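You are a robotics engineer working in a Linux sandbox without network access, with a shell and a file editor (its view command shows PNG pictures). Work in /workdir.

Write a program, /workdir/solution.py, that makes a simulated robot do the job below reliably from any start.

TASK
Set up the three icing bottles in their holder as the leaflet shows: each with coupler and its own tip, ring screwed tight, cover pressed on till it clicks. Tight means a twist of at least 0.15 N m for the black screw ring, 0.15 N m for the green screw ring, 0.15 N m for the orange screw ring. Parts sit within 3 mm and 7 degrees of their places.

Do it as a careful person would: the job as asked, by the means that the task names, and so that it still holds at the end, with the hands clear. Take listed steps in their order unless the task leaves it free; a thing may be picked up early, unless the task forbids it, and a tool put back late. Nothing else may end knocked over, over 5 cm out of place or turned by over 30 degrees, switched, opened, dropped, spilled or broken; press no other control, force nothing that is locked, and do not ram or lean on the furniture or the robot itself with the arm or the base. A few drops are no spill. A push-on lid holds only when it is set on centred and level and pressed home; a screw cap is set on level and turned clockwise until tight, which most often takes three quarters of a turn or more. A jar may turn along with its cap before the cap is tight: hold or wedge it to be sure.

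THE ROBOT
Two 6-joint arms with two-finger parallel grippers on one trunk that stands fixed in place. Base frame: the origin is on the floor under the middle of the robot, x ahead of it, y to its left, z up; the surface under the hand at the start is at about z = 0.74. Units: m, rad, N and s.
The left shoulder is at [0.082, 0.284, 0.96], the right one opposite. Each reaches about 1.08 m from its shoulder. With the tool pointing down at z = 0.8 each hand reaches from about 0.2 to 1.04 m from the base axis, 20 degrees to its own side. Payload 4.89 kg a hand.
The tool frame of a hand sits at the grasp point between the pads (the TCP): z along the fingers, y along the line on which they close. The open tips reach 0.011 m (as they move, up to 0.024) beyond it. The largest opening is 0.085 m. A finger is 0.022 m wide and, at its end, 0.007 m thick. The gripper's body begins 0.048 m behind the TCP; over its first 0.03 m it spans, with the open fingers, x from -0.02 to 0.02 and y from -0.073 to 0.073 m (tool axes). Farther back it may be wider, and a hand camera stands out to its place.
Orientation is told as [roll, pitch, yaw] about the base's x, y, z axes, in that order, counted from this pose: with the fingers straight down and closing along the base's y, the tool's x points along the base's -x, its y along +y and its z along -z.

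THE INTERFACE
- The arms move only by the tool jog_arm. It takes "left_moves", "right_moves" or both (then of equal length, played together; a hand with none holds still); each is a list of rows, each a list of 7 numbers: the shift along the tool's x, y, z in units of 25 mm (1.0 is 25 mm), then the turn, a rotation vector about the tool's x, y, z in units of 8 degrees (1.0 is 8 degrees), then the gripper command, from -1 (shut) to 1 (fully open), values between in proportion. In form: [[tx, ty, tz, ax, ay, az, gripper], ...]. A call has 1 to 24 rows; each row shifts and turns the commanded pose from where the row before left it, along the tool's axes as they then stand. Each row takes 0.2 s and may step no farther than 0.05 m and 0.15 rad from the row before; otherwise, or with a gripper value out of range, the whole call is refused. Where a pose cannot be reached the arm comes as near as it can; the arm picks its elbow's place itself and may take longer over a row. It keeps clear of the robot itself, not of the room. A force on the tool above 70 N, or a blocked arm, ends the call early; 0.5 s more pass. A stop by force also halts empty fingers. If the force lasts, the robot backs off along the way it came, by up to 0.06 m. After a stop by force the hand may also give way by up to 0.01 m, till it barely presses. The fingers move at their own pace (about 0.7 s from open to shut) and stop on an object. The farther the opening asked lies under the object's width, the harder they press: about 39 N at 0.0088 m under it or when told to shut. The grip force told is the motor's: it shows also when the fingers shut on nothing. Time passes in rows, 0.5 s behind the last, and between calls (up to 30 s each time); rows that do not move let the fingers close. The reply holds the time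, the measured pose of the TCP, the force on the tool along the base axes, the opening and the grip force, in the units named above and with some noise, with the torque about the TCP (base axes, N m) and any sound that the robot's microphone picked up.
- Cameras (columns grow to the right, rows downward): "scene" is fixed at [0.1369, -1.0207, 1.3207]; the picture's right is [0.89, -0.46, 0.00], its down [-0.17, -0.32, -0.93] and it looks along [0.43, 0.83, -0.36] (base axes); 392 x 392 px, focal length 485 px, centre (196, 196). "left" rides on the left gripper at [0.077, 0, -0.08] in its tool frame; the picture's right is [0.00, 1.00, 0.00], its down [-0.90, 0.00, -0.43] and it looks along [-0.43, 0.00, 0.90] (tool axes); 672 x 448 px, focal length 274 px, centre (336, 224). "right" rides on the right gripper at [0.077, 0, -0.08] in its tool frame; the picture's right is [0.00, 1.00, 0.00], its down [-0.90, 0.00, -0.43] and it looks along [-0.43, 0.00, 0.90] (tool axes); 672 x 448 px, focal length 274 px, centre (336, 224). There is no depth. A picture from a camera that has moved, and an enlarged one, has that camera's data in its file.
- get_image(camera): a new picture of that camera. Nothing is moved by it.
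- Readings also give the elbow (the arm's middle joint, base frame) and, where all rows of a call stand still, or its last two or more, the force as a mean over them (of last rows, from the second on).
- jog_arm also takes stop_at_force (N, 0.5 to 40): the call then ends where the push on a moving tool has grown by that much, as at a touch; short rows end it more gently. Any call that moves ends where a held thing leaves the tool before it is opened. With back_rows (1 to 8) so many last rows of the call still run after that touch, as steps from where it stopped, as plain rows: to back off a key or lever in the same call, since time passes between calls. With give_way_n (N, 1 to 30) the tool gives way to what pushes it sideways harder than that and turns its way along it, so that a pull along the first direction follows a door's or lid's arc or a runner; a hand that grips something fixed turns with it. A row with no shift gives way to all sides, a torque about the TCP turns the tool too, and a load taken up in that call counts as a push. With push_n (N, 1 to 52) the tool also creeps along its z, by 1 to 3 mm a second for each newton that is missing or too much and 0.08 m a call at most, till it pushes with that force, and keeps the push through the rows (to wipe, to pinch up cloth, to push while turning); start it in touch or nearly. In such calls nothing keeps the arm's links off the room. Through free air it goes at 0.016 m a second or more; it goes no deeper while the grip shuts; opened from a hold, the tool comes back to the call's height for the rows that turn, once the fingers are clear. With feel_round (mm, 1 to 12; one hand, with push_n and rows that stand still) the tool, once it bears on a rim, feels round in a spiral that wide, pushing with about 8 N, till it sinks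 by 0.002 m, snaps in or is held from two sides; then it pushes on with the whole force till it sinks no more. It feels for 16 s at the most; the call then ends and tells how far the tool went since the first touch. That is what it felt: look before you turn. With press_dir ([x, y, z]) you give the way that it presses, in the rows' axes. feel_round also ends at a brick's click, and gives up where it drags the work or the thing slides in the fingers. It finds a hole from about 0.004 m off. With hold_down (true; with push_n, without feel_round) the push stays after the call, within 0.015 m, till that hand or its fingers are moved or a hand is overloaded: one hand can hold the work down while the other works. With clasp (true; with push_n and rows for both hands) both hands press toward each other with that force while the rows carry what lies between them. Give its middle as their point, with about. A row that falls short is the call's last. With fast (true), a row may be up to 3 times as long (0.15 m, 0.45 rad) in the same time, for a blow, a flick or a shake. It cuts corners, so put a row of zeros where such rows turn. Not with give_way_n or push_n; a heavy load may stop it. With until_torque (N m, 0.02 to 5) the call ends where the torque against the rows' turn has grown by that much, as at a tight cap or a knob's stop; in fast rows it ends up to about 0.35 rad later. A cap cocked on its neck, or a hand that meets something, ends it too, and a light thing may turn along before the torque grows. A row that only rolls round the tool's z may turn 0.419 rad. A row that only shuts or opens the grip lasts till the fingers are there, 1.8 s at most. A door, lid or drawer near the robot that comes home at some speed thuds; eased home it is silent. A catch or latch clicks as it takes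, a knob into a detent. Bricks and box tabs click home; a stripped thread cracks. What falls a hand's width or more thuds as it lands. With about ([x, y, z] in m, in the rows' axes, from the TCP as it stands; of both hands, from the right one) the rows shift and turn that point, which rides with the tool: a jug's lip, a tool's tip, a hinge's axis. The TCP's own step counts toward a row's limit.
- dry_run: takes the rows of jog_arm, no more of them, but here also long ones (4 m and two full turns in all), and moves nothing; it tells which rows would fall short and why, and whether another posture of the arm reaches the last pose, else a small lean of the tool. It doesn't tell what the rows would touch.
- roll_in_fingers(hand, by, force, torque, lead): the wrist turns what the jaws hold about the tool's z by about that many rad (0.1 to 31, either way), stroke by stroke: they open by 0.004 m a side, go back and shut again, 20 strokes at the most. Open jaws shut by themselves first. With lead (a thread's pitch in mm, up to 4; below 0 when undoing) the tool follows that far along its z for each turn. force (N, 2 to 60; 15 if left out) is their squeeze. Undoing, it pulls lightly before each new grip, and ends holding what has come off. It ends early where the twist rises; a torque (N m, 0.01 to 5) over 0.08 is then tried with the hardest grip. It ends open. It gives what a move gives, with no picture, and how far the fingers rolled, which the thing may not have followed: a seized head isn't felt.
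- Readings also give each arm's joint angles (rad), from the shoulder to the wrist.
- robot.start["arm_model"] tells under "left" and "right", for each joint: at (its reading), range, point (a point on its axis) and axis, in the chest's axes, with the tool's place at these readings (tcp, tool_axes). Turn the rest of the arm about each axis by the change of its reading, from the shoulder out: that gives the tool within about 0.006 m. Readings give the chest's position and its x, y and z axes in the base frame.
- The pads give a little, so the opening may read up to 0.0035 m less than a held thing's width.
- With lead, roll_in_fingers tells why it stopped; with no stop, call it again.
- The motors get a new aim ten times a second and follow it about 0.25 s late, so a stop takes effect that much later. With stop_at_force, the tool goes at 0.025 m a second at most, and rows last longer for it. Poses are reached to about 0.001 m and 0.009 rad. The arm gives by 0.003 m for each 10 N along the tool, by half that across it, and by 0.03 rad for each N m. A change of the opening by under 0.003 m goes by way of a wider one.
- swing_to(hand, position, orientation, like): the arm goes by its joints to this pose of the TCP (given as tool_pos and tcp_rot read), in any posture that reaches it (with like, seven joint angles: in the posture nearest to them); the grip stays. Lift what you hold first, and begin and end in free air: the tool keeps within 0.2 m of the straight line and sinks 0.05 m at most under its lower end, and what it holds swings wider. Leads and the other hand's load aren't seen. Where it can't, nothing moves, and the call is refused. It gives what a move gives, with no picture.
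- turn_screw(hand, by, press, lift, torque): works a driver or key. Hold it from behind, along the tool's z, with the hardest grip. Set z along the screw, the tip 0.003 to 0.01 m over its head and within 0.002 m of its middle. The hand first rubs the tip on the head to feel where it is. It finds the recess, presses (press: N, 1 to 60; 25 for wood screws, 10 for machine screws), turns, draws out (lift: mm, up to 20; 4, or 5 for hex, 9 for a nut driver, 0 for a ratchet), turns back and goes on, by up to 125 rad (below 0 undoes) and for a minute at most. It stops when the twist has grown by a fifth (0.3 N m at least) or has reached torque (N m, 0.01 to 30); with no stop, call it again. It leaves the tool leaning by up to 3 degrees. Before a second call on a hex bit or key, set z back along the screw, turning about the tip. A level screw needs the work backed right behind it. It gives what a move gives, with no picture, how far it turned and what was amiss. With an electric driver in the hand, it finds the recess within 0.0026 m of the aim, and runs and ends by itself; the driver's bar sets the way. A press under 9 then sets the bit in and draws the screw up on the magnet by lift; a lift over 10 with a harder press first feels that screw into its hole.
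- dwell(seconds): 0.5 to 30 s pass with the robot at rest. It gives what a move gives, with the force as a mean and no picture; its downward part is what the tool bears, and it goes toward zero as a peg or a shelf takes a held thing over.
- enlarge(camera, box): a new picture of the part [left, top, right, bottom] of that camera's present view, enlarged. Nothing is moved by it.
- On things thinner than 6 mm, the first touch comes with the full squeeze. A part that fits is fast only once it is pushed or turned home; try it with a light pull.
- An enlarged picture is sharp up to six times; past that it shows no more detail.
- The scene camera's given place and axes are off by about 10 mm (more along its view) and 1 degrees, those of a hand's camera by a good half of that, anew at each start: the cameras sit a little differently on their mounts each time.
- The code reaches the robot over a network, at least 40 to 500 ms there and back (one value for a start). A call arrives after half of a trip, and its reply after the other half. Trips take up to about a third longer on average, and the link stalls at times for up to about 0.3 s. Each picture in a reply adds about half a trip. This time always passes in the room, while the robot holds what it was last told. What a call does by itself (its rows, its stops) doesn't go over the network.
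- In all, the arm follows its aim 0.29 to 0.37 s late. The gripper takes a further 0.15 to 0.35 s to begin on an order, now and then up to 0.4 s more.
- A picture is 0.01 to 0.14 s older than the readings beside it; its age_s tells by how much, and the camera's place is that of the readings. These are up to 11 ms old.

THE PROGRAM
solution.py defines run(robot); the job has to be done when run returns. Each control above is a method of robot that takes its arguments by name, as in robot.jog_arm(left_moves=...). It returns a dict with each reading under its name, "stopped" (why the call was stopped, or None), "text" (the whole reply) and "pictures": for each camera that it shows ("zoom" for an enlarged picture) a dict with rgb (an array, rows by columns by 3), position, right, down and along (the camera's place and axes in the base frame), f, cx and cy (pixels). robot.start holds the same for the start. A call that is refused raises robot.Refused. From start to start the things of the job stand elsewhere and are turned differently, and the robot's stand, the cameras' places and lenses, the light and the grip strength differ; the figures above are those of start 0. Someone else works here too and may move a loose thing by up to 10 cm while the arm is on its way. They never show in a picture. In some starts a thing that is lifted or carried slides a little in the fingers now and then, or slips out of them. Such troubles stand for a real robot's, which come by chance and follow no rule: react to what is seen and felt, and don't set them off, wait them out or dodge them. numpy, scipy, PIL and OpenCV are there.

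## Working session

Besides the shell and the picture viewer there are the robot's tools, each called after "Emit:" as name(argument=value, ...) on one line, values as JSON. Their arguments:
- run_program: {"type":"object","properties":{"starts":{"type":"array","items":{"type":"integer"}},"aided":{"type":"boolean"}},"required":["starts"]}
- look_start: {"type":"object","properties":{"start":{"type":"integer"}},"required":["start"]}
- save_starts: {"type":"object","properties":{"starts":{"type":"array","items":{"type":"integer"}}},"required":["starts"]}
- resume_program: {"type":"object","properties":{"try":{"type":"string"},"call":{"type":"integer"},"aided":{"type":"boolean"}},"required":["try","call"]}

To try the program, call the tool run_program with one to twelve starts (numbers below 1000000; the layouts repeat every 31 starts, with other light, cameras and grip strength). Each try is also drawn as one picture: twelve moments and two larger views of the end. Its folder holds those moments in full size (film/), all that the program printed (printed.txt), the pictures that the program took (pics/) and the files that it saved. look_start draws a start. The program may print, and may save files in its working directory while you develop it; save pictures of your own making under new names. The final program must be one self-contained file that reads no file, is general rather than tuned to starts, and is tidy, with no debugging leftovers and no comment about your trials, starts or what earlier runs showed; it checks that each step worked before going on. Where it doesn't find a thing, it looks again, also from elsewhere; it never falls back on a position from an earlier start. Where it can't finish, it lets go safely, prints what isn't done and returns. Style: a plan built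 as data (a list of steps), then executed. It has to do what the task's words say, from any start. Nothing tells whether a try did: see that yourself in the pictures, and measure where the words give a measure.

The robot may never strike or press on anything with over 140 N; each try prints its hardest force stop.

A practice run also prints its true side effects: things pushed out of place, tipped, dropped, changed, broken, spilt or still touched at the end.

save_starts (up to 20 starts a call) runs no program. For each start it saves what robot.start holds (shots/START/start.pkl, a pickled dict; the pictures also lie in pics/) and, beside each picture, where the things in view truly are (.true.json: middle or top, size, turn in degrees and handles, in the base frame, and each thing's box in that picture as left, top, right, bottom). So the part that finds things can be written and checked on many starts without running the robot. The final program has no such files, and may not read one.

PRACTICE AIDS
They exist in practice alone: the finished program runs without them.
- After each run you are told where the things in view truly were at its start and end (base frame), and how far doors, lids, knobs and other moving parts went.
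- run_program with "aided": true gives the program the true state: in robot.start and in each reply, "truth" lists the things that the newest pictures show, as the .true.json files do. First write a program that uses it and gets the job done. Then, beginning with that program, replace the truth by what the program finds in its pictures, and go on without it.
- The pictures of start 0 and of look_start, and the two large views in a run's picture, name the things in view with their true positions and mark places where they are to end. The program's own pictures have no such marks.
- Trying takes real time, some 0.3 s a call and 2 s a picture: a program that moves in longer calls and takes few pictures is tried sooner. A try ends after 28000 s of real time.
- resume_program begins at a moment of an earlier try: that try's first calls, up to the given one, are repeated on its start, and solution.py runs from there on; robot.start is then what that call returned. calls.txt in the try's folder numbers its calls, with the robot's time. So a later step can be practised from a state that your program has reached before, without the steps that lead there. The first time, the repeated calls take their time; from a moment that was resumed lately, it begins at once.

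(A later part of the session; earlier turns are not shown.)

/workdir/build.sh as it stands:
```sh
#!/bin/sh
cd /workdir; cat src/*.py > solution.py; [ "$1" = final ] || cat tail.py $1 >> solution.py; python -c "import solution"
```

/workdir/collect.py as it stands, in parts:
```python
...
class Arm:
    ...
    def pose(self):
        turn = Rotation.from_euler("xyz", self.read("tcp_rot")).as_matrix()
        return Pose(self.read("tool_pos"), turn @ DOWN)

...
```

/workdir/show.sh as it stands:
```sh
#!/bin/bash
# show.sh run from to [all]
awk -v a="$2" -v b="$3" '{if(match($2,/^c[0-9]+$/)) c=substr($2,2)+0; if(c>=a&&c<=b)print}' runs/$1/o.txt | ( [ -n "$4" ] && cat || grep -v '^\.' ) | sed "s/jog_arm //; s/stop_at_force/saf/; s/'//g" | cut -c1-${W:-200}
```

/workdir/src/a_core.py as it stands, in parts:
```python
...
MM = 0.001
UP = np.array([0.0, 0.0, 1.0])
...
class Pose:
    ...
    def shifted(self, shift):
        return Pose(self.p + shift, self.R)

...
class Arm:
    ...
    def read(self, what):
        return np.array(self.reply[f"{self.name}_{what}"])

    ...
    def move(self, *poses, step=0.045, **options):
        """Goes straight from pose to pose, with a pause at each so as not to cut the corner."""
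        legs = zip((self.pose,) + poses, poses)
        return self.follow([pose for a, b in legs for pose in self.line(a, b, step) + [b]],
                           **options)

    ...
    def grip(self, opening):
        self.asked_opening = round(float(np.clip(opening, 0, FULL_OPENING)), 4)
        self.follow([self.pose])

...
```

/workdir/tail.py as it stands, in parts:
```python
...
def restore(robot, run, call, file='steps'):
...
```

Emit:
run_program(starts=[110,111,112,113,114,115,116,117,118,119])

```text
start 110: the program ran to its end; ended at 1854 s after 712 calls; force stops 0; side effects: none; picture: runs/032_start110/film.png
truly, at the start (base frame, m): bottle holder middle [0.756, 0.054, 0.768], turned -90.0 degrees; black icing bottle middle [0.938, 0.182, 0.777], turned -104.0 degrees; tip coupler middle [0.815, 0.255, 0.763], turned 34.0 degrees; silver round tip middle [0.855, -0.049, 0.769], turned 127.0 degrees; green icing bottle middle [0.727, 0.23, 0.798], turned -83.0 degrees; tip coupler middle [0.847, 0.051, 0.763], turned -109.0 degrees; gold grass tip middle [0.83, -0.177, 0.765], turned -106.0 degrees; orange icing bottle middle [0.844, 0.446, 0.798], turned 25.0 degrees; tip coupler middle [0.592, 0.153, 0.763], turned -1.0 degrees; pink star tip middle [0.641, 0.019, 0.769], turned -7.0 degrees; black screw ring middle [0.568, -0.17, 0.763], turned 57.0 degrees; black tip cover middle [0.792, -0.116, 0.769], turned 172.0 degrees; green screw ring middle [0.639, -0.271, 0.763], turned -169.0 degrees; green tip cover middle [0.672, -0.063, 0.769], turned 92.0 degrees; orange screw ring middle [0.715, -0.248, 0.763], turned 165.0 degrees; orange tip cover middle [0.882, -0.102, 0.769], turned 34.0 degrees
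truly, at the end (base frame, m): bottle holder middle [0.756, 0.054, 0.768], turned -90.0 degrees; black icing bottle middle [0.757, 0.138, 0.806], turned -180.0 degrees; silver round tip middle [0.756, 0.138, 0.871], turned 116.0 degrees; green icing bottle middle [0.756, 0.054, 0.806], turned -90.0 degrees; gold grass tip middle [0.757, 0.054, 0.867], turned -109.0 degrees; orange icing bottle middle [0.756, -0.03, 0.806], turned 1.0 degrees; pink star tip middle [0.756, -0.03, 0.871], turned -9.0 degrees; black screw ring middle [0.757, 0.138, 0.853], turned -15.0 degrees; black tip cover middle [0.757, 0.138, 0.875], turned 101.0 degrees; green screw ring middle [0.756, 0.054, 0.853], turned 176.0 degrees; green tip cover middle [0.756, 0.054, 0.875], turned 110.0 degrees; orange screw ring middle [0.756, -0.03, 0.853], turned 150.0 degrees; orange tip cover middle [0.756, -0.03, 0.875], turned 120.0 degrees

start 111: the program ran to its end; ended at 1451 s after 709 calls; force stops 0; side effects: none; picture: runs/032_start111/film.png
truly, at the start (base frame, m): bottle holder middle [0.538, 0.054, 0.768], turned -88.0 degrees; black icing bottle middle [0.701, 0.524, 0.762], turned 3.0 degrees; tip coupler middle [0.736, 0.038, 0.763], turned -135.0 degrees; silver round tip middle [0.819, -0.07, 0.757], turned -50.0 degrees; green icing bottle middle [0.849, 0.147, 0.762], turned 102.0 degrees; tip coupler middle [0.628, 0.123, 0.763], turned 59.0 degrees; gold grass tip middle [0.641, -0.278, 0.765], turned -31.0 degrees; orange icing bottle middle [0.694, 0.285, 0.798], turned 38.0 degrees; tip coupler middle [0.622, 0.367, 0.763], turned 143.0 degrees; pink star tip middle [0.582, -0.312, 0.769], turned 127.0 degrees; black screw ring middle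 [0.693, -0.079, 0.763], turned -72.0 degrees; black tip cover middle [0.604, -0.179, 0.769], turned 140.0 degrees; green screw ring middle [0.76, -0.344, 0.758], turned -73.0 degrees; green tip cover middle [0.766, -0.046, 0.769], turned -66.0 degrees; orange screw ring middle [0.736, -0.235, 0.763], turned -118.0 degrees; orange tip cover middle [0.508, -0.127, 0.769], turned -80.0 degrees
truly, at the end (base frame, m): bottle holder middle [0.538, 0.054, 0.768], turned -88.0 degrees; black icing bottle middle [0.535, 0.139, 0.806], turned 2.0 degrees; tip coupler middle [0.535, 0.139, 0.855], turned -134.0 degrees; silver round tip middle [0.535, 0.139, 0.871], turned -55.0 degrees; green icing bottle middle [0.538, 0.054, 0.806], turned -89.0 degrees; tip coupler middle [0.537, 0.053, 0.855], turned 26.0 degrees; gold grass tip middle [0.538, 0.054, 0.867], turned -25.0 degrees; orange icing bottle middle [0.541, -0.03, 0.806], turned 3.0 degrees; tip coupler middle [0.541, -0.03, 0.855], turned 145.0 degrees; pink star tip middle [0.541, -0.03, 0.871], turned 29.0 degrees; black screw ring middle [0.535, 0.139, 0.853], turned -86.0 degrees; black tip cover middle [0.535, 0.139, 0.875], turned 144.0 degrees; green screw ring middle [0.538, 0.054, 0.853], turned 4.0 degrees; green tip cover middle [0.538, 0.054, 0.875], turned -65.0 degrees; orange screw ring middle [0.541, -0.03, 0.853], turned -137.0 degrees; orange tip cover middle [0.541, -0.03, 0.875], turned -123.0 degrees

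start 112: the program ran to its end; ended at 1514 s after 667 calls; force stops 0; side effects: none; picture: runs/032_start112/film.png
truly, at the start (base frame, m): bottle holder middle [0.625, -0.134, 0.768], turned -83.0 degrees; black icing bottle middle [0.528, 0.055, 0.798], turned 143.0 degrees; tip coupler middle [0.495, -0.024, 0.763], turned 9.0 degrees; silver round tip middle [0.791, -0.263, 0.769], turned -43.0 degrees; green icing bottle middle [0.792, 0.023, 0.798], turned 20.0 degrees; tip coupler middle [0.78, 0.328, 0.763], turned 127.0 degrees; gold grass tip middle [0.813, -0.13, 0.753], turned 20.0 degrees; orange icing bottle middle [0.493, 0.24, 0.798], turned 29.0 degrees; tip coupler middle [0.543, 0.318, 0.763], turned 78.0 degrees; pink star tip middle [0.721, 0.148, 0.769], turned -177.0 degrees; black screw ring middle [0.536, -0.395, 0.758], turned -82.0 degrees; black tip cover middle [0.468, -0.216, 0.769], turned -132.0 degrees; green screw ring middle [0.808, -0.042, 0.758], turned -84.0 degrees; green tip cover middle [0.718, -0.38, 0.769], turned 39.0 degrees; orange screw ring middle [0.723, 0.036, 0.763], turned 71.0 degrees; orange tip cover middle [0.515, -0.141, 0.769], turned -97.0 degrees
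truly, at the end (base frame, m): bottle holder middle [0.625, -0.134, 0.768], turned -83.0 degrees; black icing bottle middle [0.614, -0.05, 0.806], turned -171.0 degrees; silver round tip middle [0.614, -0.051, 0.871], turned 30.0 degrees; green icing bottle middle [0.625, -0.134, 0.806], turned 9.0 degrees; tip coupler middle [0.636, -0.218, 0.855], turned 130.0 degrees; gold grass tip middle [0.625, -0.134, 0.867], turned 26.0 degrees; orange icing bottle middle [0.636, -0.218, 0.806], turned 8.0 degrees; pink star tip middle [0.636, -0.217, 0.871], turned -143.0 degrees; black screw ring middle [0.614, -0.05, 0.853], turned -4.0 degrees; green screw ring middle [0.625, -0.134, 0.853], turned -95.0 degrees; green tip cover middle [0.625, -0.134, 0.875], turned 40.0 degrees; orange screw ring middle [0.636, -0.218, 0.853], turned 53.0 degrees; orange tip cover middle [0.636, -0.218, 0.875], turned -94.0 degrees

start 113: the program ran to its end; ended at 1590 s after 747 calls; force stops 0; side effects: none; picture: runs/032_start113/film.png
truly, at the start (base frame, m): bottle holder middle [0.68, -0.092, 0.768], turned -90.0 degrees; black icing bottle middle [0.842, 0.241, 0.798], turned -77.0 degrees; tip coupler middle [0.862, -0.057, 0.751], turned -121.0 degrees; silver round tip middle [0.801, -0.289, 0.769], turned 149.0 degrees; green icing bottle middle [0.787, 0.153, 0.798], turned 155.0 degrees; tip coupler middle [0.749, 0.214, 0.763], turned 43.0 degrees; gold grass tip middle [0.531, -0.106, 0.765], turned -133.0 degrees; orange icing bottle middle [0.784, 0.084, 0.798], turned -79.0 degrees; tip coupler middle [0.529, 0.068, 0.763], turned -28.0 degrees; pink star tip middle [0.791, -0.117, 0.769], turned -146.0 degrees; black screw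 ring middle [0.535, -0.211, 0.763], turned -118.0 degrees; black tip cover middle [0.709, -0.401, 0.769], turned -63.0 degrees; green screw ring middle [0.86, -0.316, 0.757], turned 51.0 degrees; green tip cover middle [0.567, -0.437, 0.769], turned -18.0 degrees; orange screw ring middle [0.741, -0.315, 0.763], turned -100.0 degrees; orange tip cover middle [0.749, -0.504, 0.757], turned 124.0 degrees
truly, at the end (base frame, m): bottle holder middle [0.68, -0.092, 0.768], turned -90.0 degrees; black icing bottle middle [0.681, -0.007, 0.806], turned -90.0 degrees; silver round tip middle [0.68, -0.008, 0.871], turned 149.0 degrees; green icing bottle middle [0.68, -0.092, 0.806], turned 92.0 degrees; gold grass tip middle [0.68, -0.092, 0.867], turned -126.0 degrees; orange icing bottle middle [0.68, -0.176, 0.806], turned -89.0 degrees; tip coupler middle [0.68, -0.176, 0.855], turned -35.0 degrees; pink star tip middle [0.68, -0.176, 0.871], turned -175.0 degrees; black screw ring middle [0.681, -0.007, 0.853], turned -141.0 degrees; black tip cover middle [0.681, -0.007, 0.875], turned -64.0 degrees; green screw ring middle [0.68, -0.092, 0.853], turned 47.0 degrees; green tip cover middle [0.68, -0.092, 0.875], turned -23.0 degrees; orange screw ring middle [0.68, -0.176, 0.853], turned -113.0 degrees; orange tip cover middle [0.68, -0.176, 0.875], turned 36.0 degrees

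start 114: the program ran to its end; ended at 1661 s after 682 calls; force stops 0; side effects: none; picture: runs/032_start114/film.png
truly, at the start (base frame, m): bottle holder middle [0.64, 0.083, 0.768], turned 178.0 degrees; black icing bottle middle [0.554, 0.238, 0.798], turned 87.0 degrees; tip coupler middle [0.504, 0.285, 0.763], turned -172.0 degrees; silver round tip middle [0.761, -0.229, 0.757], turned 84.0 degrees; green icing bottle middle [0.442, 0.131, 0.798], turned 103.0 degrees; tip coupler middle [0.446, -0.024, 0.763], turned -177.0 degrees; gold grass tip middle [0.459, -0.405, 0.753], turned 76.0 degrees; orange icing bottle middle [0.461, 0.39, 0.798], turned -96.0 degrees; tip coupler middle [0.73, 0.17, 0.763], turned 177.0 degrees; pink star tip middle [0.653, -0.394, 0.757], turned -30.0 degrees; black screw ring middle [0.405, -0.182, 0.759], turned -127.0 degrees; black tip cover middle [0.717, -0.339, 0.769], turned 129.0 degrees; green screw ring middle [0.594, -0.204, 0.763], turned -131.0 degrees; green tip cover middle [0.708, -0.065, 0.769], turned 48.0 degrees; orange screw ring middle [0.453, -0.098, 0.763], turned -173.0 degrees; orange tip cover middle [0.534, -0.414, 0.757], turned -13.0 degrees
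truly, at the end (base frame, m): bottle holder middle [0.64, 0.083, 0.768], turned 178.0 degrees; black icing bottle middle [0.724, 0.081, 0.806], turned 89.0 degrees; tip coupler middle [0.64, 0.084, 0.855], turned -176.0 degrees; silver round tip middle [0.724, 0.08, 0.871], turned 80.0 degrees; green icing bottle middle [0.64, 0.083, 0.806], turned 88.0 degrees; tip coupler middle [0.724, 0.081, 0.855], turned -178.0 degrees; orange icing bottle middle [0.556, 0.086, 0.806], turned -91.0 degrees; tip coupler middle [0.556, 0.086, 0.855], turned 151.0 degrees; black screw ring middle [0.724, 0.081, 0.853], turned -148.0 degrees; black tip cover middle [0.724, 0.081, 0.875], turned 126.0 degrees; green screw ring middle [0.64, 0.083, 0.853], turned -149.0 degrees; green tip cover middle [0.64, 0.083, 0.875], turned 50.0 degrees; orange screw ring middle [0.556, 0.086, 0.853], turned 171.0 degrees; orange tip cover middle [0.556, 0.086, 0.875], turned 57.0 degrees

start 115: the program ran to its end; ended at 1724 s after 728 calls; force stops 0; side effects: none; picture: runs/032_start115/film.png
truly, at the start (base frame, m): bottle holder middle [0.575, 0.123, 0.768], turned -134.0 degrees; black icing bottle middle [0.559, 0.373, 0.798], turned 51.0 degrees; tip coupler middle [0.766, 0.469, 0.763], turned 50.0 degrees; silver round tip middle [0.847, -0.191, 0.747], turned -120.0 degrees; green icing bottle middle [0.712, 0.362, 0.798], turned -84.0 degrees; tip coupler middle [0.735, 0.003, 0.763], turned -58.0 degrees; gold grass tip middle [0.739, -0.24, 0.765], turned 147.0 degrees; orange icing bottle middle [0.488, 0.357, 0.798], turned 8.0 degrees; tip coupler middle [0.759, 0.174, 0.763], turned 174.0 degrees; pink star tip middle [0.503, -0.072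, 0.769], turned -32.0 degrees; black screw ring middle [0.451, -0.136, 0.758], turned -160.0 degrees; black tip cover middle [0.63, -0.079, 0.769], turned 0.0 degrees; green screw ring middle [0.57, -0.178, 0.763], turned -130.0 degrees; green tip cover middle [0.475, -0.245, 0.769], turned -175.0 degrees; orange screw ring middle [0.784, -0.062, 0.763], turned -19.0 degrees; orange tip cover middle [0.6, -0.347, 0.757], turned 11.0 degrees
truly, at the end (base frame, m): bottle holder middle [0.575, 0.123, 0.768], turned -134.0 degrees; black icing bottle middle [0.633, 0.183, 0.806], turned -44.0 degrees; tip coupler middle [0.634, 0.183, 0.855], turned 49.0 degrees; silver round tip middle [0.633, 0.183, 0.871], turned 76.0 degrees; green icing bottle middle [0.575, 0.123, 0.806], turned -44.0 degrees; tip coupler middle [0.575, 0.123, 0.855], turned -58.0 degrees; gold grass tip middle [0.575, 0.123, 0.867], turned 142.0 degrees; orange icing bottle middle [0.516, 0.062, 0.806], turned 46.0 degrees; tip coupler middle [0.516, 0.061, 0.855], turned 164.0 degrees; pink star tip middle [0.516, 0.061, 0.871], turned -23.0 degrees; black screw ring middle [0.633, 0.183, 0.853], turned -177.0 degrees; black tip cover middle [0.633, 0.183, 0.875], turned 0.0 degrees; green screw ring middle [0.575, 0.123, 0.853], turned -150.0 degrees; green tip cover middle [0.575, 0.123, 0.875], turned 109.0 degrees; orange screw ring middle [0.516, 0.062, 0.853], turned 33.0 degrees; orange tip cover middle [0.516, 0.062, 0.875], turned 179.0 degrees

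start 116: the program ran to its end; ended at 2291 s after 972 calls; force stops 0; side effects: ic cover black on the floor; picture: runs/032_start116/film.png
truly, at the start (base frame, m): bottle holder middle [0.671, -0.087, 0.768], turned -176.0 degrees; black icing bottle middle [0.871, 0.21, 0.762], turned -165.0 degrees; tip coupler middle [0.548, 0.147, 0.763], turned 84.0 degrees; silver round tip middle [0.749, -0.356, 0.769], turned -83.0 degrees; green icing bottle middle [0.868, 0.069, 0.762], turned 2.0 degrees; tip coupler middle [0.496, 0.292, 0.763], turned -112.0 degrees; gold grass tip middle [0.468, -0.017, 0.765], turned 19.0 degrees; orange icing bottle middle [0.711, 0.119, 0.798], turned -86.0 degrees; tip coupler middle [0.491, 0.056, 0.763], turned -12.0 degrees; pink star tip middle [0.475, -0.101, 0.769], turned 141.0 degrees; black screw ring middle [0.785, -0.235, 0.763], turned 140.0 degrees; black tip cover middle [0.743, -0.471, 0.769], turned 42.0 degrees; green screw ring middle [0.647, -0.424, 0.763], turned -103.0 degrees; green tip cover middle [0.63, -0.57, 0.753], turned -49.0 degrees; orange screw ring middle [0.489, -0.219, 0.763], turned 21.0 degrees; orange tip cover middle [0.478, -0.289, 0.769], turned 171.0 degrees
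truly, at the end (base frame, m): bottle holder middle [0.671, -0.087, 0.768], turned -176.0 degrees; black icing bottle middle [0.755, -0.082, 0.806], turned -86.0 degrees; silver round tip middle [0.755, -0.082, 0.871], turned -85.0 degrees; green icing bottle middle [0.671, -0.087, 0.806], turned 96.0 degrees; gold grass tip middle [0.671, -0.087, 0.867], turned -59.0 degrees; orange icing bottle middle [0.588, -0.092, 0.806], turned -84.0 degrees; pink star tip middle [0.588, -0.093, 0.871], turned 55.0 degrees; black screw ring middle [0.755, -0.082, 0.853], turned -166.0 degrees; green screw ring middle [0.671, -0.087, 0.853], turned -122.0 degrees; green tip cover middle [0.63, -0.57, 0.753], turned -49.0 degrees; orange screw ring middle [0.588, -0.092, 0.853], turned 3.0 degrees; orange tip cover middle [0.478, -0.289, 0.769], turned 171.0 degrees

start 117: the program ran to its end; ended at 1677 s after 729 calls; force stops 0; side effects: none; picture: runs/032_start117/film.png
truly, at the start (base frame, m): bottle holder middle [0.78, 0.058, 0.768], turned -90.0 degrees; black icing bottle middle [0.845, 0.35, 0.798], turned -82.0 degrees; tip coupler middle [0.919, 0.23, 0.763], turned 56.0 degrees; silver round tip middle [0.863, -0.354, 0.757], turned 146.0 degrees; green icing bottle middle [0.662, 0.532, 0.767], turned -179.0 degrees; tip coupler middle [0.711, 0.279, 0.763], turned 35.0 degrees; gold grass tip middle [0.701, 0.123, 0.765], turned 140.0 degrees; orange icing bottle middle [0.756, 0.39, 0.798], turned -23.0 degrees; tip coupler middle [0.648, 0.395, 0.763], turned 176.0 degrees; pink star tip middle [0.883, 0.153, 0.769], turned 161.0 degrees; black screw ring middle [0.865, -0.008, 0.763], turned -83.0 degrees; black tip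 cover middle [0.717, -0.152, 0.769], turned -149.0 degrees; green screw ring middle [0.602, 0.015, 0.758], turned -125.0 degrees; green tip cover middle [0.738, -0.323, 0.769], turned -136.0 degrees; orange screw ring middle [0.686, -0.064, 0.763], turned -7.0 degrees; orange tip cover middle [0.927, -0.05, 0.769], turned -30.0 degrees
truly, at the end (base frame, m): bottle holder middle [0.78, 0.058, 0.768], turned -90.0 degrees; black icing bottle middle [0.78, 0.142, 0.806], turned -88.0 degrees; silver round tip middle [0.78, 0.141, 0.871], turned 78.0 degrees; green icing bottle middle [0.78, 0.058, 0.806], turned 90.0 degrees; gold grass tip middle [0.78, 0.058, 0.867], turned 121.0 degrees; orange icing bottle middle [0.78, -0.026, 0.806], turned 1.0 degrees; pink star tip middle [0.781, -0.026, 0.871], turned -151.0 degrees; black screw ring middle [0.78, 0.142, 0.853], turned -81.0 degrees; black tip cover middle [0.78, 0.142, 0.875], turned -145.0 degrees; green screw ring middle [0.78, 0.058, 0.853], turned -142.0 degrees; green tip cover middle [0.78, 0.058, 0.875], turned -136.0 degrees; orange screw ring middle [0.78, -0.026, 0.853], turned -28.0 degrees; orange tip cover middle [0.78, -0.026, 0.875], turned 4.0 degrees

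start 118: the program ran to its end; ended at 1698 s after 809 calls; force stops 0; side effects: none; picture: runs/032_start118/film.png
truly, at the start (base frame, m): bottle holder middle [0.807, 0.124, 0.768], turned -87.0 degrees; black icing bottle middle [0.851, 0.343, 0.798], turned -23.0 degrees; tip coupler middle [0.538, 0.268, 0.751], turned -7.0 degrees; silver round tip middle [0.628, -0.469, 0.747], turned 93.0 degrees; green icing bottle middle [0.683, 0.25, 0.798], turned 58.0 degrees; tip coupler middle [0.59, 0.172, 0.763], turned -53.0 degrees; gold grass tip middle [0.628, -0.052, 0.765], turned -180.0 degrees; orange icing bottle middle [0.628, 0.093, 0.798], turned 175.0 degrees; tip coupler middle [0.722, 0.143, 0.763], turned -36.0 degrees; pink star tip middle [0.82, -0.287, 0.769], turned 174.0 degrees; black screw ring middle [0.906, -0.372, 0.758], turned -168.0 degrees; black tip cover middle [0.835, -0.233, 0.769], turned -86.0 degrees; green screw ring middle [0.651, -0.115, 0.763], turned -86.0 degrees; green tip cover middle [0.542, -0.192, 0.757], turned 133.0 degrees; orange screw ring middle [0.66, -0.352, 0.763], turned -125.0 degrees; orange tip cover middle [0.816, -0.183, 0.769], turned 29.0 degrees
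truly, at the end (base frame, m): bottle holder middle [0.807, 0.124, 0.768], turned -87.0 degrees; black icing bottle middle [0.802, 0.208, 0.806], turned 4.0 degrees; green icing bottle middle [0.807, 0.124, 0.806], turned 92.0 degrees; orange icing bottle middle [0.811, 0.04, 0.806], turned -176.0 degrees; pink star tip middle [0.811, 0.04, 0.871], turned 169.0 degrees; black screw ring middle [0.802, 0.208, 0.853], turned 146.0 degrees; black tip cover middle [0.802, 0.208, 0.875], turned -80.0 degrees; green screw ring middle [0.807, 0.124, 0.853], turned -106.0 degrees; green tip cover middle [0.807, 0.124, 0.875], turned 135.0 degrees; orange screw ring middle [0.811, 0.04, 0.853], turned -140.0 degrees; orange tip cover middle [0.811, 0.04, 0.875], turned 31.0 degrees

start 119: the program ran to its end; ended at 1501 s after 677 calls; force stops 0; side effects: none; picture: runs/032_start119/film.png
truly, at the start (base frame, m): bottle holder middle [0.63, -0.092, 0.768], turned -90.0 degrees; black icing bottle middle [0.724, 0.124, 0.798], turned 177.0 degrees; tip coupler middle [0.447, -0.174, 0.751], turned 178.0 degrees; silver round tip middle [0.519, -0.347, 0.769], turned 139.0 degrees; green icing bottle middle [0.476, 0.129, 0.798], turned -155.0 degrees; tip coupler middle [0.481, 0.281, 0.763], turned 19.0 degrees; gold grass tip middle [0.571, -0.312, 0.765], turned 25.0 degrees; orange icing bottle middle [0.633, 0.226, 0.798], turned 34.0 degrees; tip coupler middle [0.807, -0.069, 0.753], turned -102.0 degrees; pink star tip middle [0.79, 0.012, 0.769], turned 13.0 degrees; black screw ring middle [0.514, -0.04, 0.763], turned -67.0 degrees; black tip cover middle [0.878, -0.371, 0.754], turned -74.0 degrees; green screw ring middle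 [0.491, -0.426, 0.763], turned 127.0 degrees; green tip cover middle [0.723, -0.195, 0.769], turned -98.0 degrees; orange screw ring middle [0.532, -0.103, 0.763], turned -175.0 degrees; orange tip cover middle [0.469, -0.279, 0.769], turned 165.0 degrees
truly, at the end (base frame, m): bottle holder middle [0.63, -0.092, 0.768], turned -90.0 degrees; black icing bottle middle [0.631, -0.009, 0.806], turned -179.0 degrees; silver round tip middle [0.63, -0.008, 0.871], turned 141.0 degrees; green icing bottle middle [0.63, -0.092, 0.806], turned -179.0 degrees; gold grass tip middle [0.63, -0.091, 0.867], turned 30.0 degrees; orange icing bottle middle [0.63, -0.176, 0.806], turned -2.0 degrees; pink star tip middle [0.63, -0.176, 0.871], turned -69.0 degrees; black screw ring middle [0.631, -0.009, 0.853], turned -52.0 degrees; black tip cover middle [0.631, -0.009, 0.875], turned -123.0 degrees; green screw ring middle [0.63, -0.092, 0.853], turned 108.0 degrees; green tip cover middle [0.63, -0.092, 0.875], turned -125.0 degrees; orange screw ring middle [0.63, -0.176, 0.853], turned 176.0 degrees; orange tip cover middle [0.63, -0.176, 0.875], turned 102.0 degrees
```

```bash
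cd /workdir; for s in 110 111 112 113 114 115 116 117 118 119; do echo "== $s"; grep -E '^(fit|screw|find|take|Not|All|reseat|Trace)|thud' runs/032_start$s/o.txt | cut -c1-170; done
```

```text
== 110
fit the coupler for the orange bottle: the coupler for the orange bottle has moved
All three bottles are set up.
== 111
All three bottles are set up.
== 112
All three bottles are set up.
== 113
fit the green cover: the green cover has moved
All three bottles are set up.
== 114
All three bottles are set up.
== 115
All three bottles are set up.
== 116
fit the black bottle: the black bottle has moved
! c628 p189 1349s jog_arm r {} [743.8 -472.4 829.1] F[0.6 -0.8 -1.0] M[0.03 0.05 -0.03] w23.8  thud stopped in row 2 (right hand): the held thing left the tool; the comma
fit the black cover: the arm was stopped on its way
! c629 p189 1350s jog_arm r {} [743.0 -471.3 829.9] F[0.1 0.2 0.3] M[0.0 0.01 -0.02] w39.8  thud 
fit the black cover: the black cover is not to be seen
fit the black cover: the black cover is not to be seen
fit the black cover: the black cover is not to be seen
fit the black cover: the black cover is not to be seen
fit the black cover: the black cover is not to be seen
Not done: fit the black cover
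Not done: fit the green cover
Not done: fit the orange cover
== 117
All three bottles are set up.
== 118
All three bottles are set up.
== 119
All three bottles are set up.
```

```bash
cd /workdir && W=190 ./show.sh 032_start116 616 632 a; echo; tail -42 runs/032_start112/o.txt | grep -v '^\.' | cut -c1-150;  grep -n 'black cover' runs/032_start112/o.txt | cut -c1-160
```

```text
t c616 p186 1327s track black cover True 2 0.88 0.90 [743.2 -471.0 752.0] t0.0 d[0.2 0.5 0.0]  
. c617 p186 1330s r {} [738.6 -526.3 885.1] F[0.2 0.1 -0.6] M[-0.01 -0.02 -0.01] w85.3   
. c619 p187 1332s r {} [738.8 -417.0 886.7] F[0.6 -0.3 0.4] M[-0.02 -0.01 -0.07] w85.3   
t c620 p188 1332s track black cover True 2 0.87 0.89 [742.9 -471.0 752.0] t0.0 d[-0.2 -0.0 0.0]  
g c620 p188 1332s grasp black cover right direct=True lean0 hold0 open46 [742.9 -471.0 778.7]
. c621 p188 1336s r {} [741.7 -471.9 886.1] F[0.7 0.0 0.1] M[-0.03 0.04 0.03] w46.6   
. c622 p188 1340s r {saf: 8} [744.7 -470.3 828.4] F[-0.4 -0.3 0.2] M[0.01 -0.02 -0.02] w46.6   
t c623 p189 1340s still True 0.88 
. c624 p189 1343s r {saf: 8} [744.3 -470.1 777.8] F[-0.6 -0.3 -0.1] M[0.0 0.03 0.02] w46.6   
. c625 p189 1344s swing_to r {} [742.7 -471.1 779.1] F[0.8 -0.7 -0.3] M[-0.02 0.0 -0.01] w46.6    err[-0.2 -0.1 0.4]
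. c626 p189 1346s r {} [742.9 -471.1 779.0] F[-0.4 0.1 0.9] M[-0.03 0.01 0.0] w30.1   
. c627 p189 1348s r {} [743.2 -471.1 829.5] F[0.5 0.0 0.6] M[0.0 -0.01 0.0] w29.7   
! c628 p189 1349s r {} [743.8 -472.4 829.1] F[0.6 -0.8 -1.0] M[0.03 0.05 -0.03] w23.8  thud stopped in row 2 (right hand): the held thing left the tool; the commanded pose is now the measure
fit the black cover: the arm was stopped on its way
! c629 p189 1350s r {} [743.0 -471.3 829.9] F[0.1 0.2 0.3] M[0.0 0.01 -0.02] w39.8  thud 
. c630 p189 1352s r {} [742.2 -472.0 880.3] F[0.2 -0.9 0.5] M[-0.01 0.0 0.02] w39.8   
. c631 p189 1354s r {} [738.8 -527.6 885.2] F[-0.4 0.1 0.3] M[-0.01 0.02 0.0] w85.4   

! c631 p185 1450s jog_arm r {'push_n': 4} [625.3 -133.9 884.4] F[-0.1 0.4 2.6] M[-0.08 0.03 -0.06] w30.3  snap 
t c637 p187 1459s track green cover True 2 0.87 0.91 [625.1 -133.5 858.0] t0.0 d[0.2 0.5 0.0]  
# c637 p187 1459s fit the orange cover real 1194 cpu 67
t c641 p189 1465s track orange cover True 2 0.89 0.91 [515.2 -141.0 752.0] t0.0 d[0.2 -0.3 -0.0]  
t c645 p191 1471s track orange cover True 2 0.84 0.93 [515.1 -140.8 752.0] t0.0 d[-0.1 0.2 0.0]  
g c645 p191 1471s grasp orange cover right direct=True lean0 hold0 open46 [515.1 -140.8 778.7]
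t c648 p192 1479s still True 0.95 
t c654 p193 1491s holder True [0.88 0.32] [-0.13 0.07 -0.0] 0.03
t c655 p194 1491s track orange ring True 1 0.78 [635.8 -217.7 842.0] t0.0 d[0.0 -0.0 0.0] seat[0.0 -0.3 -7.5] 
t c656 p195 1491s held orange cover 0.89 0.90 max0.93 d[0.2 0.01 0.0] ax[0.0 0.0 -57.3] 
! c660 p195 1500s jog_arm r {'push_n': 4} [636.5 -217.7 885.2] F[-1.8 -0.8 3.9] M[-0.03 0.02 0.02] w30.4  snap 
t c666 p197 1508s track orange cover True 2 0.90 0.91 [636.2 -217.6 858.0] t0.0 d[0.5 0.2 -0.0]  
# c666 p197 1508s take the hands away real 1239 cpu 70
All three bottles are set up.
# c667 p197 1514s end real 1243
523:# c567 p167 1345s fit the black cover real 1101 cpu 63
526:t c571 p169 1351s track black cover True 2 0.79 0.82 [468.0 -215.9 752.0] t0.0 d[0.2 0.1 0.0]  
529:t c575 p171 1356s track black cover True 2 0.83 0.84 [468.2 -216.0 752.0] t0.0 d[0.2 -0.1 -0.0]  
530:g c575 p171 1356s grasp black cover right direct=True lean0 hold0 open46 [468.2 -216.0 778.7]
541:t c586 p175 1378s held black cover 0.92 0.92 max0.91 d[-0.05 -0.08 -0.0] ax[0.0 -0.0 -57.3] 
552:t c598 p177 1398s track black cover True 2 0.93 0.92 [614.0 -50.5 858.0] t0.0 d[0.3 0.6 -0.0]  
```

View /workdir/runs/032_start112/film.png

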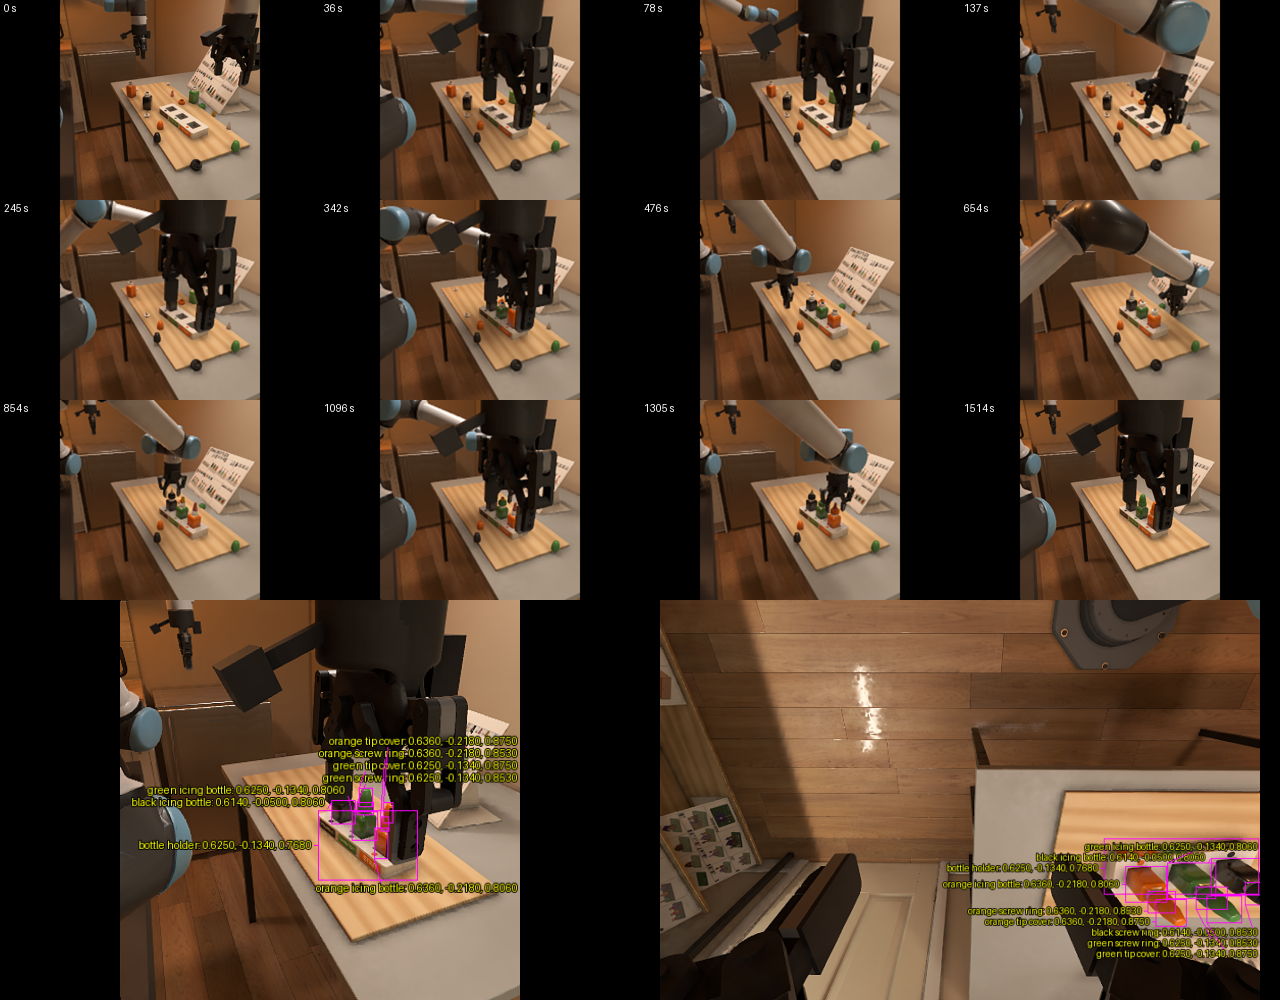

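```bash
cd /workdir && sed -n 624,630p runs/032_start116/calls.txt | cut -c1-420; cat > x.py <<'E'
def _run(robot):
    w = restore(robot, '032_start116', 623, 'meta'); arm = w.arms[1]
    arm.asked_opening = 0.0238
    for k in range(6):
        r = robot.get_image(camera='right' if k % 2 == 0 else 'scene')
        print(r.get('time_s'), [(t['centre'], t['tilt']) for t in r['truth'] if t['name'] == 'black tip cover'], r.get('heard'))
E
./build.sh x.py
```

```text
624 1343.2 s jog_arm
625 1344.2 s swing_to
626 1346.3 s jog_arm
627 1347.8 s jog_arm
628 1348.8 s jog_arm
629 1350.1 s jog_arm
630 1351.6 s jog_arm
```

Emit:
resume_program(try="032_start116", call=628, aided=true)

```text
start 116: the program ran to its end; ended at 1349 s after 6 calls; force stops 0; side effects: ic cover black on the floor; picture: runs/033_start116/film.png
truly, at the start (base frame, m): bottle holder middle [0.671, -0.087, 0.768], turned -176.0 degrees; black icing bottle middle [0.871, 0.21, 0.762], turned -165.0 degrees; tip coupler middle [0.548, 0.147, 0.763], turned 84.0 degrees; silver round tip middle [0.749, -0.356, 0.769], turned -83.0 degrees; green icing bottle middle [0.868, 0.069, 0.762], turned 2.0 degrees; tip coupler middle [0.496, 0.292, 0.763], turned -112.0 degrees; gold grass tip middle [0.468, -0.017, 0.765], turned 19.0 degrees; orange icing bottle middle [0.711, 0.119, 0.798], turned -86.0 degrees; tip coupler middle [0.491, 0.056, 0.763], turned -12.0 degrees; pink star tip middle [0.475, -0.101, 0.769], turned 141.0 degrees; black screw ring middle [0.785, -0.235, 0.763], turned 140.0 degrees; black tip cover middle [0.743, -0.471, 0.769], turned 42.0 degrees; green screw ring middle [0.647, -0.424, 0.763], turned -103.0 degrees; green tip cover middle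 [0.63, -0.57, 0.753], turned -49.0 degrees; orange screw ring middle [0.489, -0.219, 0.763], turned 21.0 degrees; orange tip cover middle [0.478, -0.289, 0.769], turned 171.0 degrees
truly, at the end (base frame, m): bottle holder middle [0.671, -0.087, 0.768], turned -176.0 degrees; black icing bottle middle [0.755, -0.082, 0.806], turned -86.0 degrees; tip coupler middle [0.755, -0.082, 0.855], turned 81.0 degrees; silver round tip middle [0.755, -0.082, 0.871], turned -85.0 degrees; green icing bottle middle [0.671, -0.087, 0.806], turned 96.0 degrees; tip coupler middle [0.588, -0.093, 0.855], turned -115.0 degrees; gold grass tip middle [0.671, -0.087, 0.867], turned -59.0 degrees; orange icing bottle middle [0.588, -0.092, 0.806], turned -84.0 degrees; tip coupler middle [0.671, -0.087, 0.855], turned -16.0 degrees; pink star tip middle [0.588, -0.093, 0.871], turned 55.0 degrees; black screw ring middle [0.755, -0.082, 0.853], turned -166.0 degrees; green screw ring middle [0.671, -0.087, 0.853], turned -122.0 degrees; green tip cover middle [0.63, -0.57, 0.753], turned -49.0 degrees; orange screw ring middle [0.588, -0.092, 0.853], turned 3.0 degrees; orange tip cover middle [0.478, -0.289, 0.769], turned 171.0 degrees; icing leaflet middle [0.973, -0.195, 0.873], turned -90.0 degrees
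```

```bash
cd /workdir && cat runs/033_start116/o.txt | cut -c1-200
```

```text
None [([0.74, -0.839, 0.113], 166)] None
None [] None
None [] None
None [] None
None [] None
None [] None
# c6 p6 0s end real 2
```

```bash
cd /workdir && for d in runs/*/; do f=$d/o.txt; [ -f $f ] || continue; grep -q DROP $f && continue; if grep -q 'thud\|left the tool' $f; then echo "== $d"; grep -h 'thud\|left the tool\|has slipped' $f | cut -c1-130 | head -5; fi; done
```

```text
== runs/011_start0/
! c424 p134 769s jog_arm l {} [610.3 132.2 846.4] F[-0.1 -0.3 -1.7] M[0.03 -0.05 0.01] w35.6   stopped in row 11 (left hand): the 
== runs/014_start39/
! c597 p184 1449s jog_arm r {} [811.0 -7.4 941.3] F[0.0 -0.1 -0.1] M[-0.04 -0.04 -0.01] w23.4   stopped in row 8 (right hand): the
== runs/022_start101/
! c94 p41 211s jog_arm l {} [683.7 204.9 938.1] F[0.6 0.4 -0.3] M[-0.02 -0.01 0.01] w38.0  thud stopped in row 12 (left hand): the
! c309 p95 605s jog_arm l {} [681.0 107.4 923.3] F[-0.1 -0.2 0.1] M[0.0 -0.03 0.0] w19.3   stopped in row 2 (left hand): the held 
! c310 p95 607s jog_arm l {} [680.2 108.2 931.6] F[-0.4 -0.4 0.2] M[-0.01 0.0 -0.01] w20.3  thud, thud 
fit the coupler for the green bottle: the coupler for the green bottle has slipped
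== runs/022_start103/
! c93 p41 196s jog_arm l {} [588.4 107.1 869.4] F[-0.6 -0.2 -0.2] M[-0.02 0.01 0.04] w38.1   stopped in row 4 (left hand): the hel
! c109 p46 224s jog_arm l {} [579.7 94.1 868.9] F[0.5 0.3 0.0] M[0.0 0.02 0.03] w37.7   stopped in row 4 (left hand): the held thi
== runs/032_start116/
! c628 p189 1349s jog_arm r {} [743.8 -472.4 829.1] F[0.6 -0.8 -1.0] M[0.03 0.05 -0.03] w23.8  thud stopped in row 2 (right hand):
! c629 p189 1350s jog_arm r {} [743.0 -471.3 829.9] F[0.1 0.2 0.3] M[0.0 0.01 -0.02] w39.8  thud 
```

```bash
cd /workdir && cat > x.py <<'E'
SQ = 2.0
def _run(robot):
    w = restore(robot, '032_start116', 623, 'meta'); arm = w.arms[1]
    arm.grip(0.0298 - SQ * MM); print('force', arm.read('gripper_force'))
    arm.move(arm.pose.shifted(0.05 * UP), step=0.02); print('force', arm.read('gripper_force'))
    top = arm.pose.shifted(0.11 * UP)
    arm.move(top, top.shifted([0, 0.3, 0]))
    for k in range(4):
        r = robot.get_image(camera='right' if k % 2 == 0 else 'scene')
        print([(t['centre'], t['tilt']) for t in r['truth'] if t['name'] == 'black tip cover'], r.get('heard'))
E
./build.sh x.py; grep -n 'Kind(' -A0 src/b_shapes.py; sed -n '/^class Kind/,/^KINDS/p' src/b_shapes.py
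```

```text
149:    Kind("bottle", 0.0440, (0.056, 0.042, 0.028), 0.012, 0.0, 0.024, 0.005, None),
150:    Kind("coupler", 0.0265, (0.0093,), 0.0035, 0.084, 0.008, 0.004, "bottle"),
151:    Kind("tip", 0.0175, (0.0055,), 0.003, 0.0946, 0.0125, 0.003, "coupler"),
152:    Kind("ring", 0.0362, (0.008,), 0.005, 0.0895, 0.015, 0.0025, "bottle"),
153:    Kind("cover", 0.0300, (0.008, 0.013), 0.005, 0.098, 0.007, 0.003, "ring"))}
class Kind:
    """How a kind of part is held and where it belongs; heights are from the part's foot."""
    name: str
    width: float    # between the pads
    waists: tuple   # heights at which the pads may hold it, the best first
    bite: float     # how far the finger tips reach past the waist
    seat: float     # of its foot above the pocket's floor, when set in place
    entry: float    # how far above its seat it may first touch
    short: float    # how far above its seat the hand may come to a stop with it
    guide: str      # the kind of part that it has to be centred on


KINDS = {kind.name: kind for kind in (
```

Emit:
resume_program(try="032_start116", call=625, aided=true)

```text
start 116: the program ran to its end; ended at 1352 s after 7 calls; force stops 0; side effects: none; picture: runs/034_start116/film.png
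truly, at the start (base frame, m): bottle holder middle [0.671, -0.087, 0.768], turned -176.0 degrees; black icing bottle middle [0.871, 0.21, 0.762], turned -165.0 degrees; tip coupler middle [0.548, 0.147, 0.763], turned 84.0 degrees; silver round tip middle [0.749, -0.356, 0.769], turned -83.0 degrees; green icing bottle middle [0.868, 0.069, 0.762], turned 2.0 degrees; tip coupler middle [0.496, 0.292, 0.763], turned -112.0 degrees; gold grass tip middle [0.468, -0.017, 0.765], turned 19.0 degrees; orange icing bottle middle [0.711, 0.119, 0.798], turned -86.0 degrees; tip coupler middle [0.491, 0.056, 0.763], turned -12.0 degrees; pink star tip middle [0.475, -0.101, 0.769], turned 141.0 degrees; black screw ring middle [0.785, -0.235, 0.763], turned 140.0 degrees; black tip cover middle [0.743, -0.471, 0.769], turned 42.0 degrees; green screw ring middle [0.647, -0.424, 0.763], turned -103.0 degrees; green tip cover middle [0.63, -0.57, 0.753], turned -49.0 degrees; orange screw ring middle [0.489, -0.219, 0.763], turned 21.0 degrees; orange tip cover middle [0.478, -0.289, 0.769], turned 171.0 degrees
truly, at the end (base frame, m): bottle holder middle [0.671, -0.087, 0.768], turned -176.0 degrees; black icing bottle middle [0.755, -0.082, 0.806], turned -86.0 degrees; tip coupler middle [0.755, -0.082, 0.855], turned 81.0 degrees; silver round tip middle [0.755, -0.082, 0.871], turned -85.0 degrees; green icing bottle middle [0.671, -0.087, 0.806], turned 96.0 degrees; tip coupler middle [0.588, -0.093, 0.855], turned -115.0 degrees; gold grass tip middle [0.671, -0.087, 0.867], turned -59.0 degrees; orange icing bottle middle [0.588, -0.092, 0.806], turned -84.0 degrees; tip coupler middle [0.671, -0.087, 0.855], turned -16.0 degrees; pink star tip middle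 [0.588, -0.093, 0.871], turned 55.0 degrees; black screw ring middle [0.755, -0.082, 0.853], turned -166.0 degrees; black tip cover middle [0.744, -0.475, 0.769], turned 45.0 degrees; green screw ring middle [0.671, -0.087, 0.853], turned -122.0 degrees; green tip cover middle [0.63, -0.57, 0.753], turned -49.0 degrees; orange screw ring middle [0.588, -0.092, 0.853], turned 3.0 degrees; orange tip cover middle [0.478, -0.289, 0.769], turned 171.0 degrees
```

```bash
cd /workdir && cat runs/034_start116/o.txt | cut -c1-200
```

```text
. c1 p0 1346s jog_arm r {} [742.9 -470.9 778.9] F[-0.6 0.9 0.3] M[0.0 -0.01 -0.01] w30.1   
force 11.5
! c2 p0 1348s jog_arm r {} [743.2 -471.4 829.7] F[-0.4 0.3 -1.0] M[-0.05 -0.01 0.0] w27.8   stopped in row 4 (right hand): the held thing left the tool; the commanded pose is now the measured one
force 0.0
. c3 p0 1351s jog_arm r {} [742.4 -171.5 936.8] F[0.0 1.0 0.5] M[-0.01 -0.01 0.02] w27.8   
[([0.744, -0.475, 0.769], 0)] None
[([0.744, -0.475, 0.769], 0)] None
[([0.744, -0.475, 0.769], 0)] None
[([0.744, -0.475, 0.769], 0)] None
# c7 p4 1351s end real 6
```

```bash
cd /workdir && cat > t_.py <<'E'
import re,glob,collections
D=collections.defaultdict(list)
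for f in glob.glob('runs/0[23][28]_*/o.txt'):
    L=open(f).read().split('\n')
    for i,l in enumerate(L):
        if l.startswith('g ') and 'None' not in l:
            kind=next(k for k in ('bottle','coupler','silver','gold','pink','ring','cover') if k in l)
            d='direct=True' in l
            j=next((j for j in range(i+1,min(i+14,len(L)-2)) if 'swing_to' in L[j] and 'swing_to' not in L[j+1]),None)
            if j: D[kind,d].append(tuple(float(re.search(r' w([\d.]+)',L[j+k]).group(1)) for k in (1,2)))
for k in sorted(D):
    print(k,len(D[k]),sorted(collections.Counter(round(b*2)/2 for a,b in D[k]).items()))
E
python t_.py; sed -n '/^BOTTLE/,/^COVER/p' src/b_shapes.py; grep -A3 '^COVER' src/b_shapes.py
```

```text
('bottle', False) 23 [(44.0, 21), (54.5, 2)]
('bottle', True) 95 [(37.5, 1), (38.0, 1), (43.5, 2), (44.0, 83), (44.5, 8)]
('coupler', False) 16 [(22.0, 1), (26.5, 11), (27.0, 4)]
('coupler', True) 96 [(26.0, 5), (26.5, 63), (27.0, 28)]
('cover', False) 18 [(29.5, 4), (30.0, 6), (30.5, 4), (31.0, 3), (41.0, 1)]
('cover', True) 79 [(29.5, 7), (30.0, 18), (30.5, 29), (31.0, 25)]
('gold', False) 8 [(17.0, 2), (19.5, 1), (20.0, 3), (30.0, 1), (45.0, 1)]
('gold', True) 31 [(17.0, 7), (17.5, 5), (18.0, 5), (18.5, 14)]
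('pink', False) 3 [(18.5, 2), (20.0, 1)]
('pink', True) 28 [(17.0, 7), (17.5, 2), (18.0, 8), (18.5, 11)]
('ring', False) 16 [(36.0, 4), (36.5, 3), (37.0, 4), (37.5, 5)]
('ring', True) 87 [(36.0, 11), (36.5, 24), (37.0, 34), (37.5, 18)]
('silver', False) 12 [(18.0, 2), (18.5, 2), (19.5, 2), (20.0, 6)]
('silver', True) 29 [(17.0, 7), (17.5, 5), (18.0, 7), (18.5, 10)]
BOTTLE = Shape([(0, 0), (5.3, 0), (7.3, 2.9), (7.3, 66), (5.2, 70.2), (14, 76.5), (13.2, 80),
                (13.2, 83.5), (14, 85), (14, 92), (10.5, 92), (10.5, 78.5), (0, 78.5)],
               (0, 90, 180), flats=((14.5, 70.2), (0, 76.5)))
COUPLER = Shape([(5, 0), (8.6, 0), (10, 1.8), (10, 8), (13.4, 8), (13.4, 10.6), (6.5, 10.6),
                 (6.5, 18.4), (4.7, 23), (3.3, 23)], (0, 62, 125, 180))
RING = Shape([(14.5, 0), (18.3, 0), (18.3, 14.2), (17.5, 16), (12.5, 16), (12.5, 21), (11.6, 22),
              (9.8, 22), (9.8, 13.5), (14.5, 13.5)], (0, 90, 180))
COVER = Shape([(12.8, 0), (15.1, 0), (14.7, 15.2), (9.4, 33.2), (7.5, 34.9), (0, 36), (0, 33.5),
COVER = Shape([(12.8, 0), (15.1, 0), (14.7, 15.2), (9.4, 33.2), (7.5, 34.9), (0, 36), (0, 33.5),
               (7, 32), (12.6, 15)], (0, 92, 107.5, 180))
ROUND_TIP = tip_shape(1.3, 34, 0.7, 108)
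GRASS_TIP = tip_shape(6.4, 26, 0.7, 99)
```

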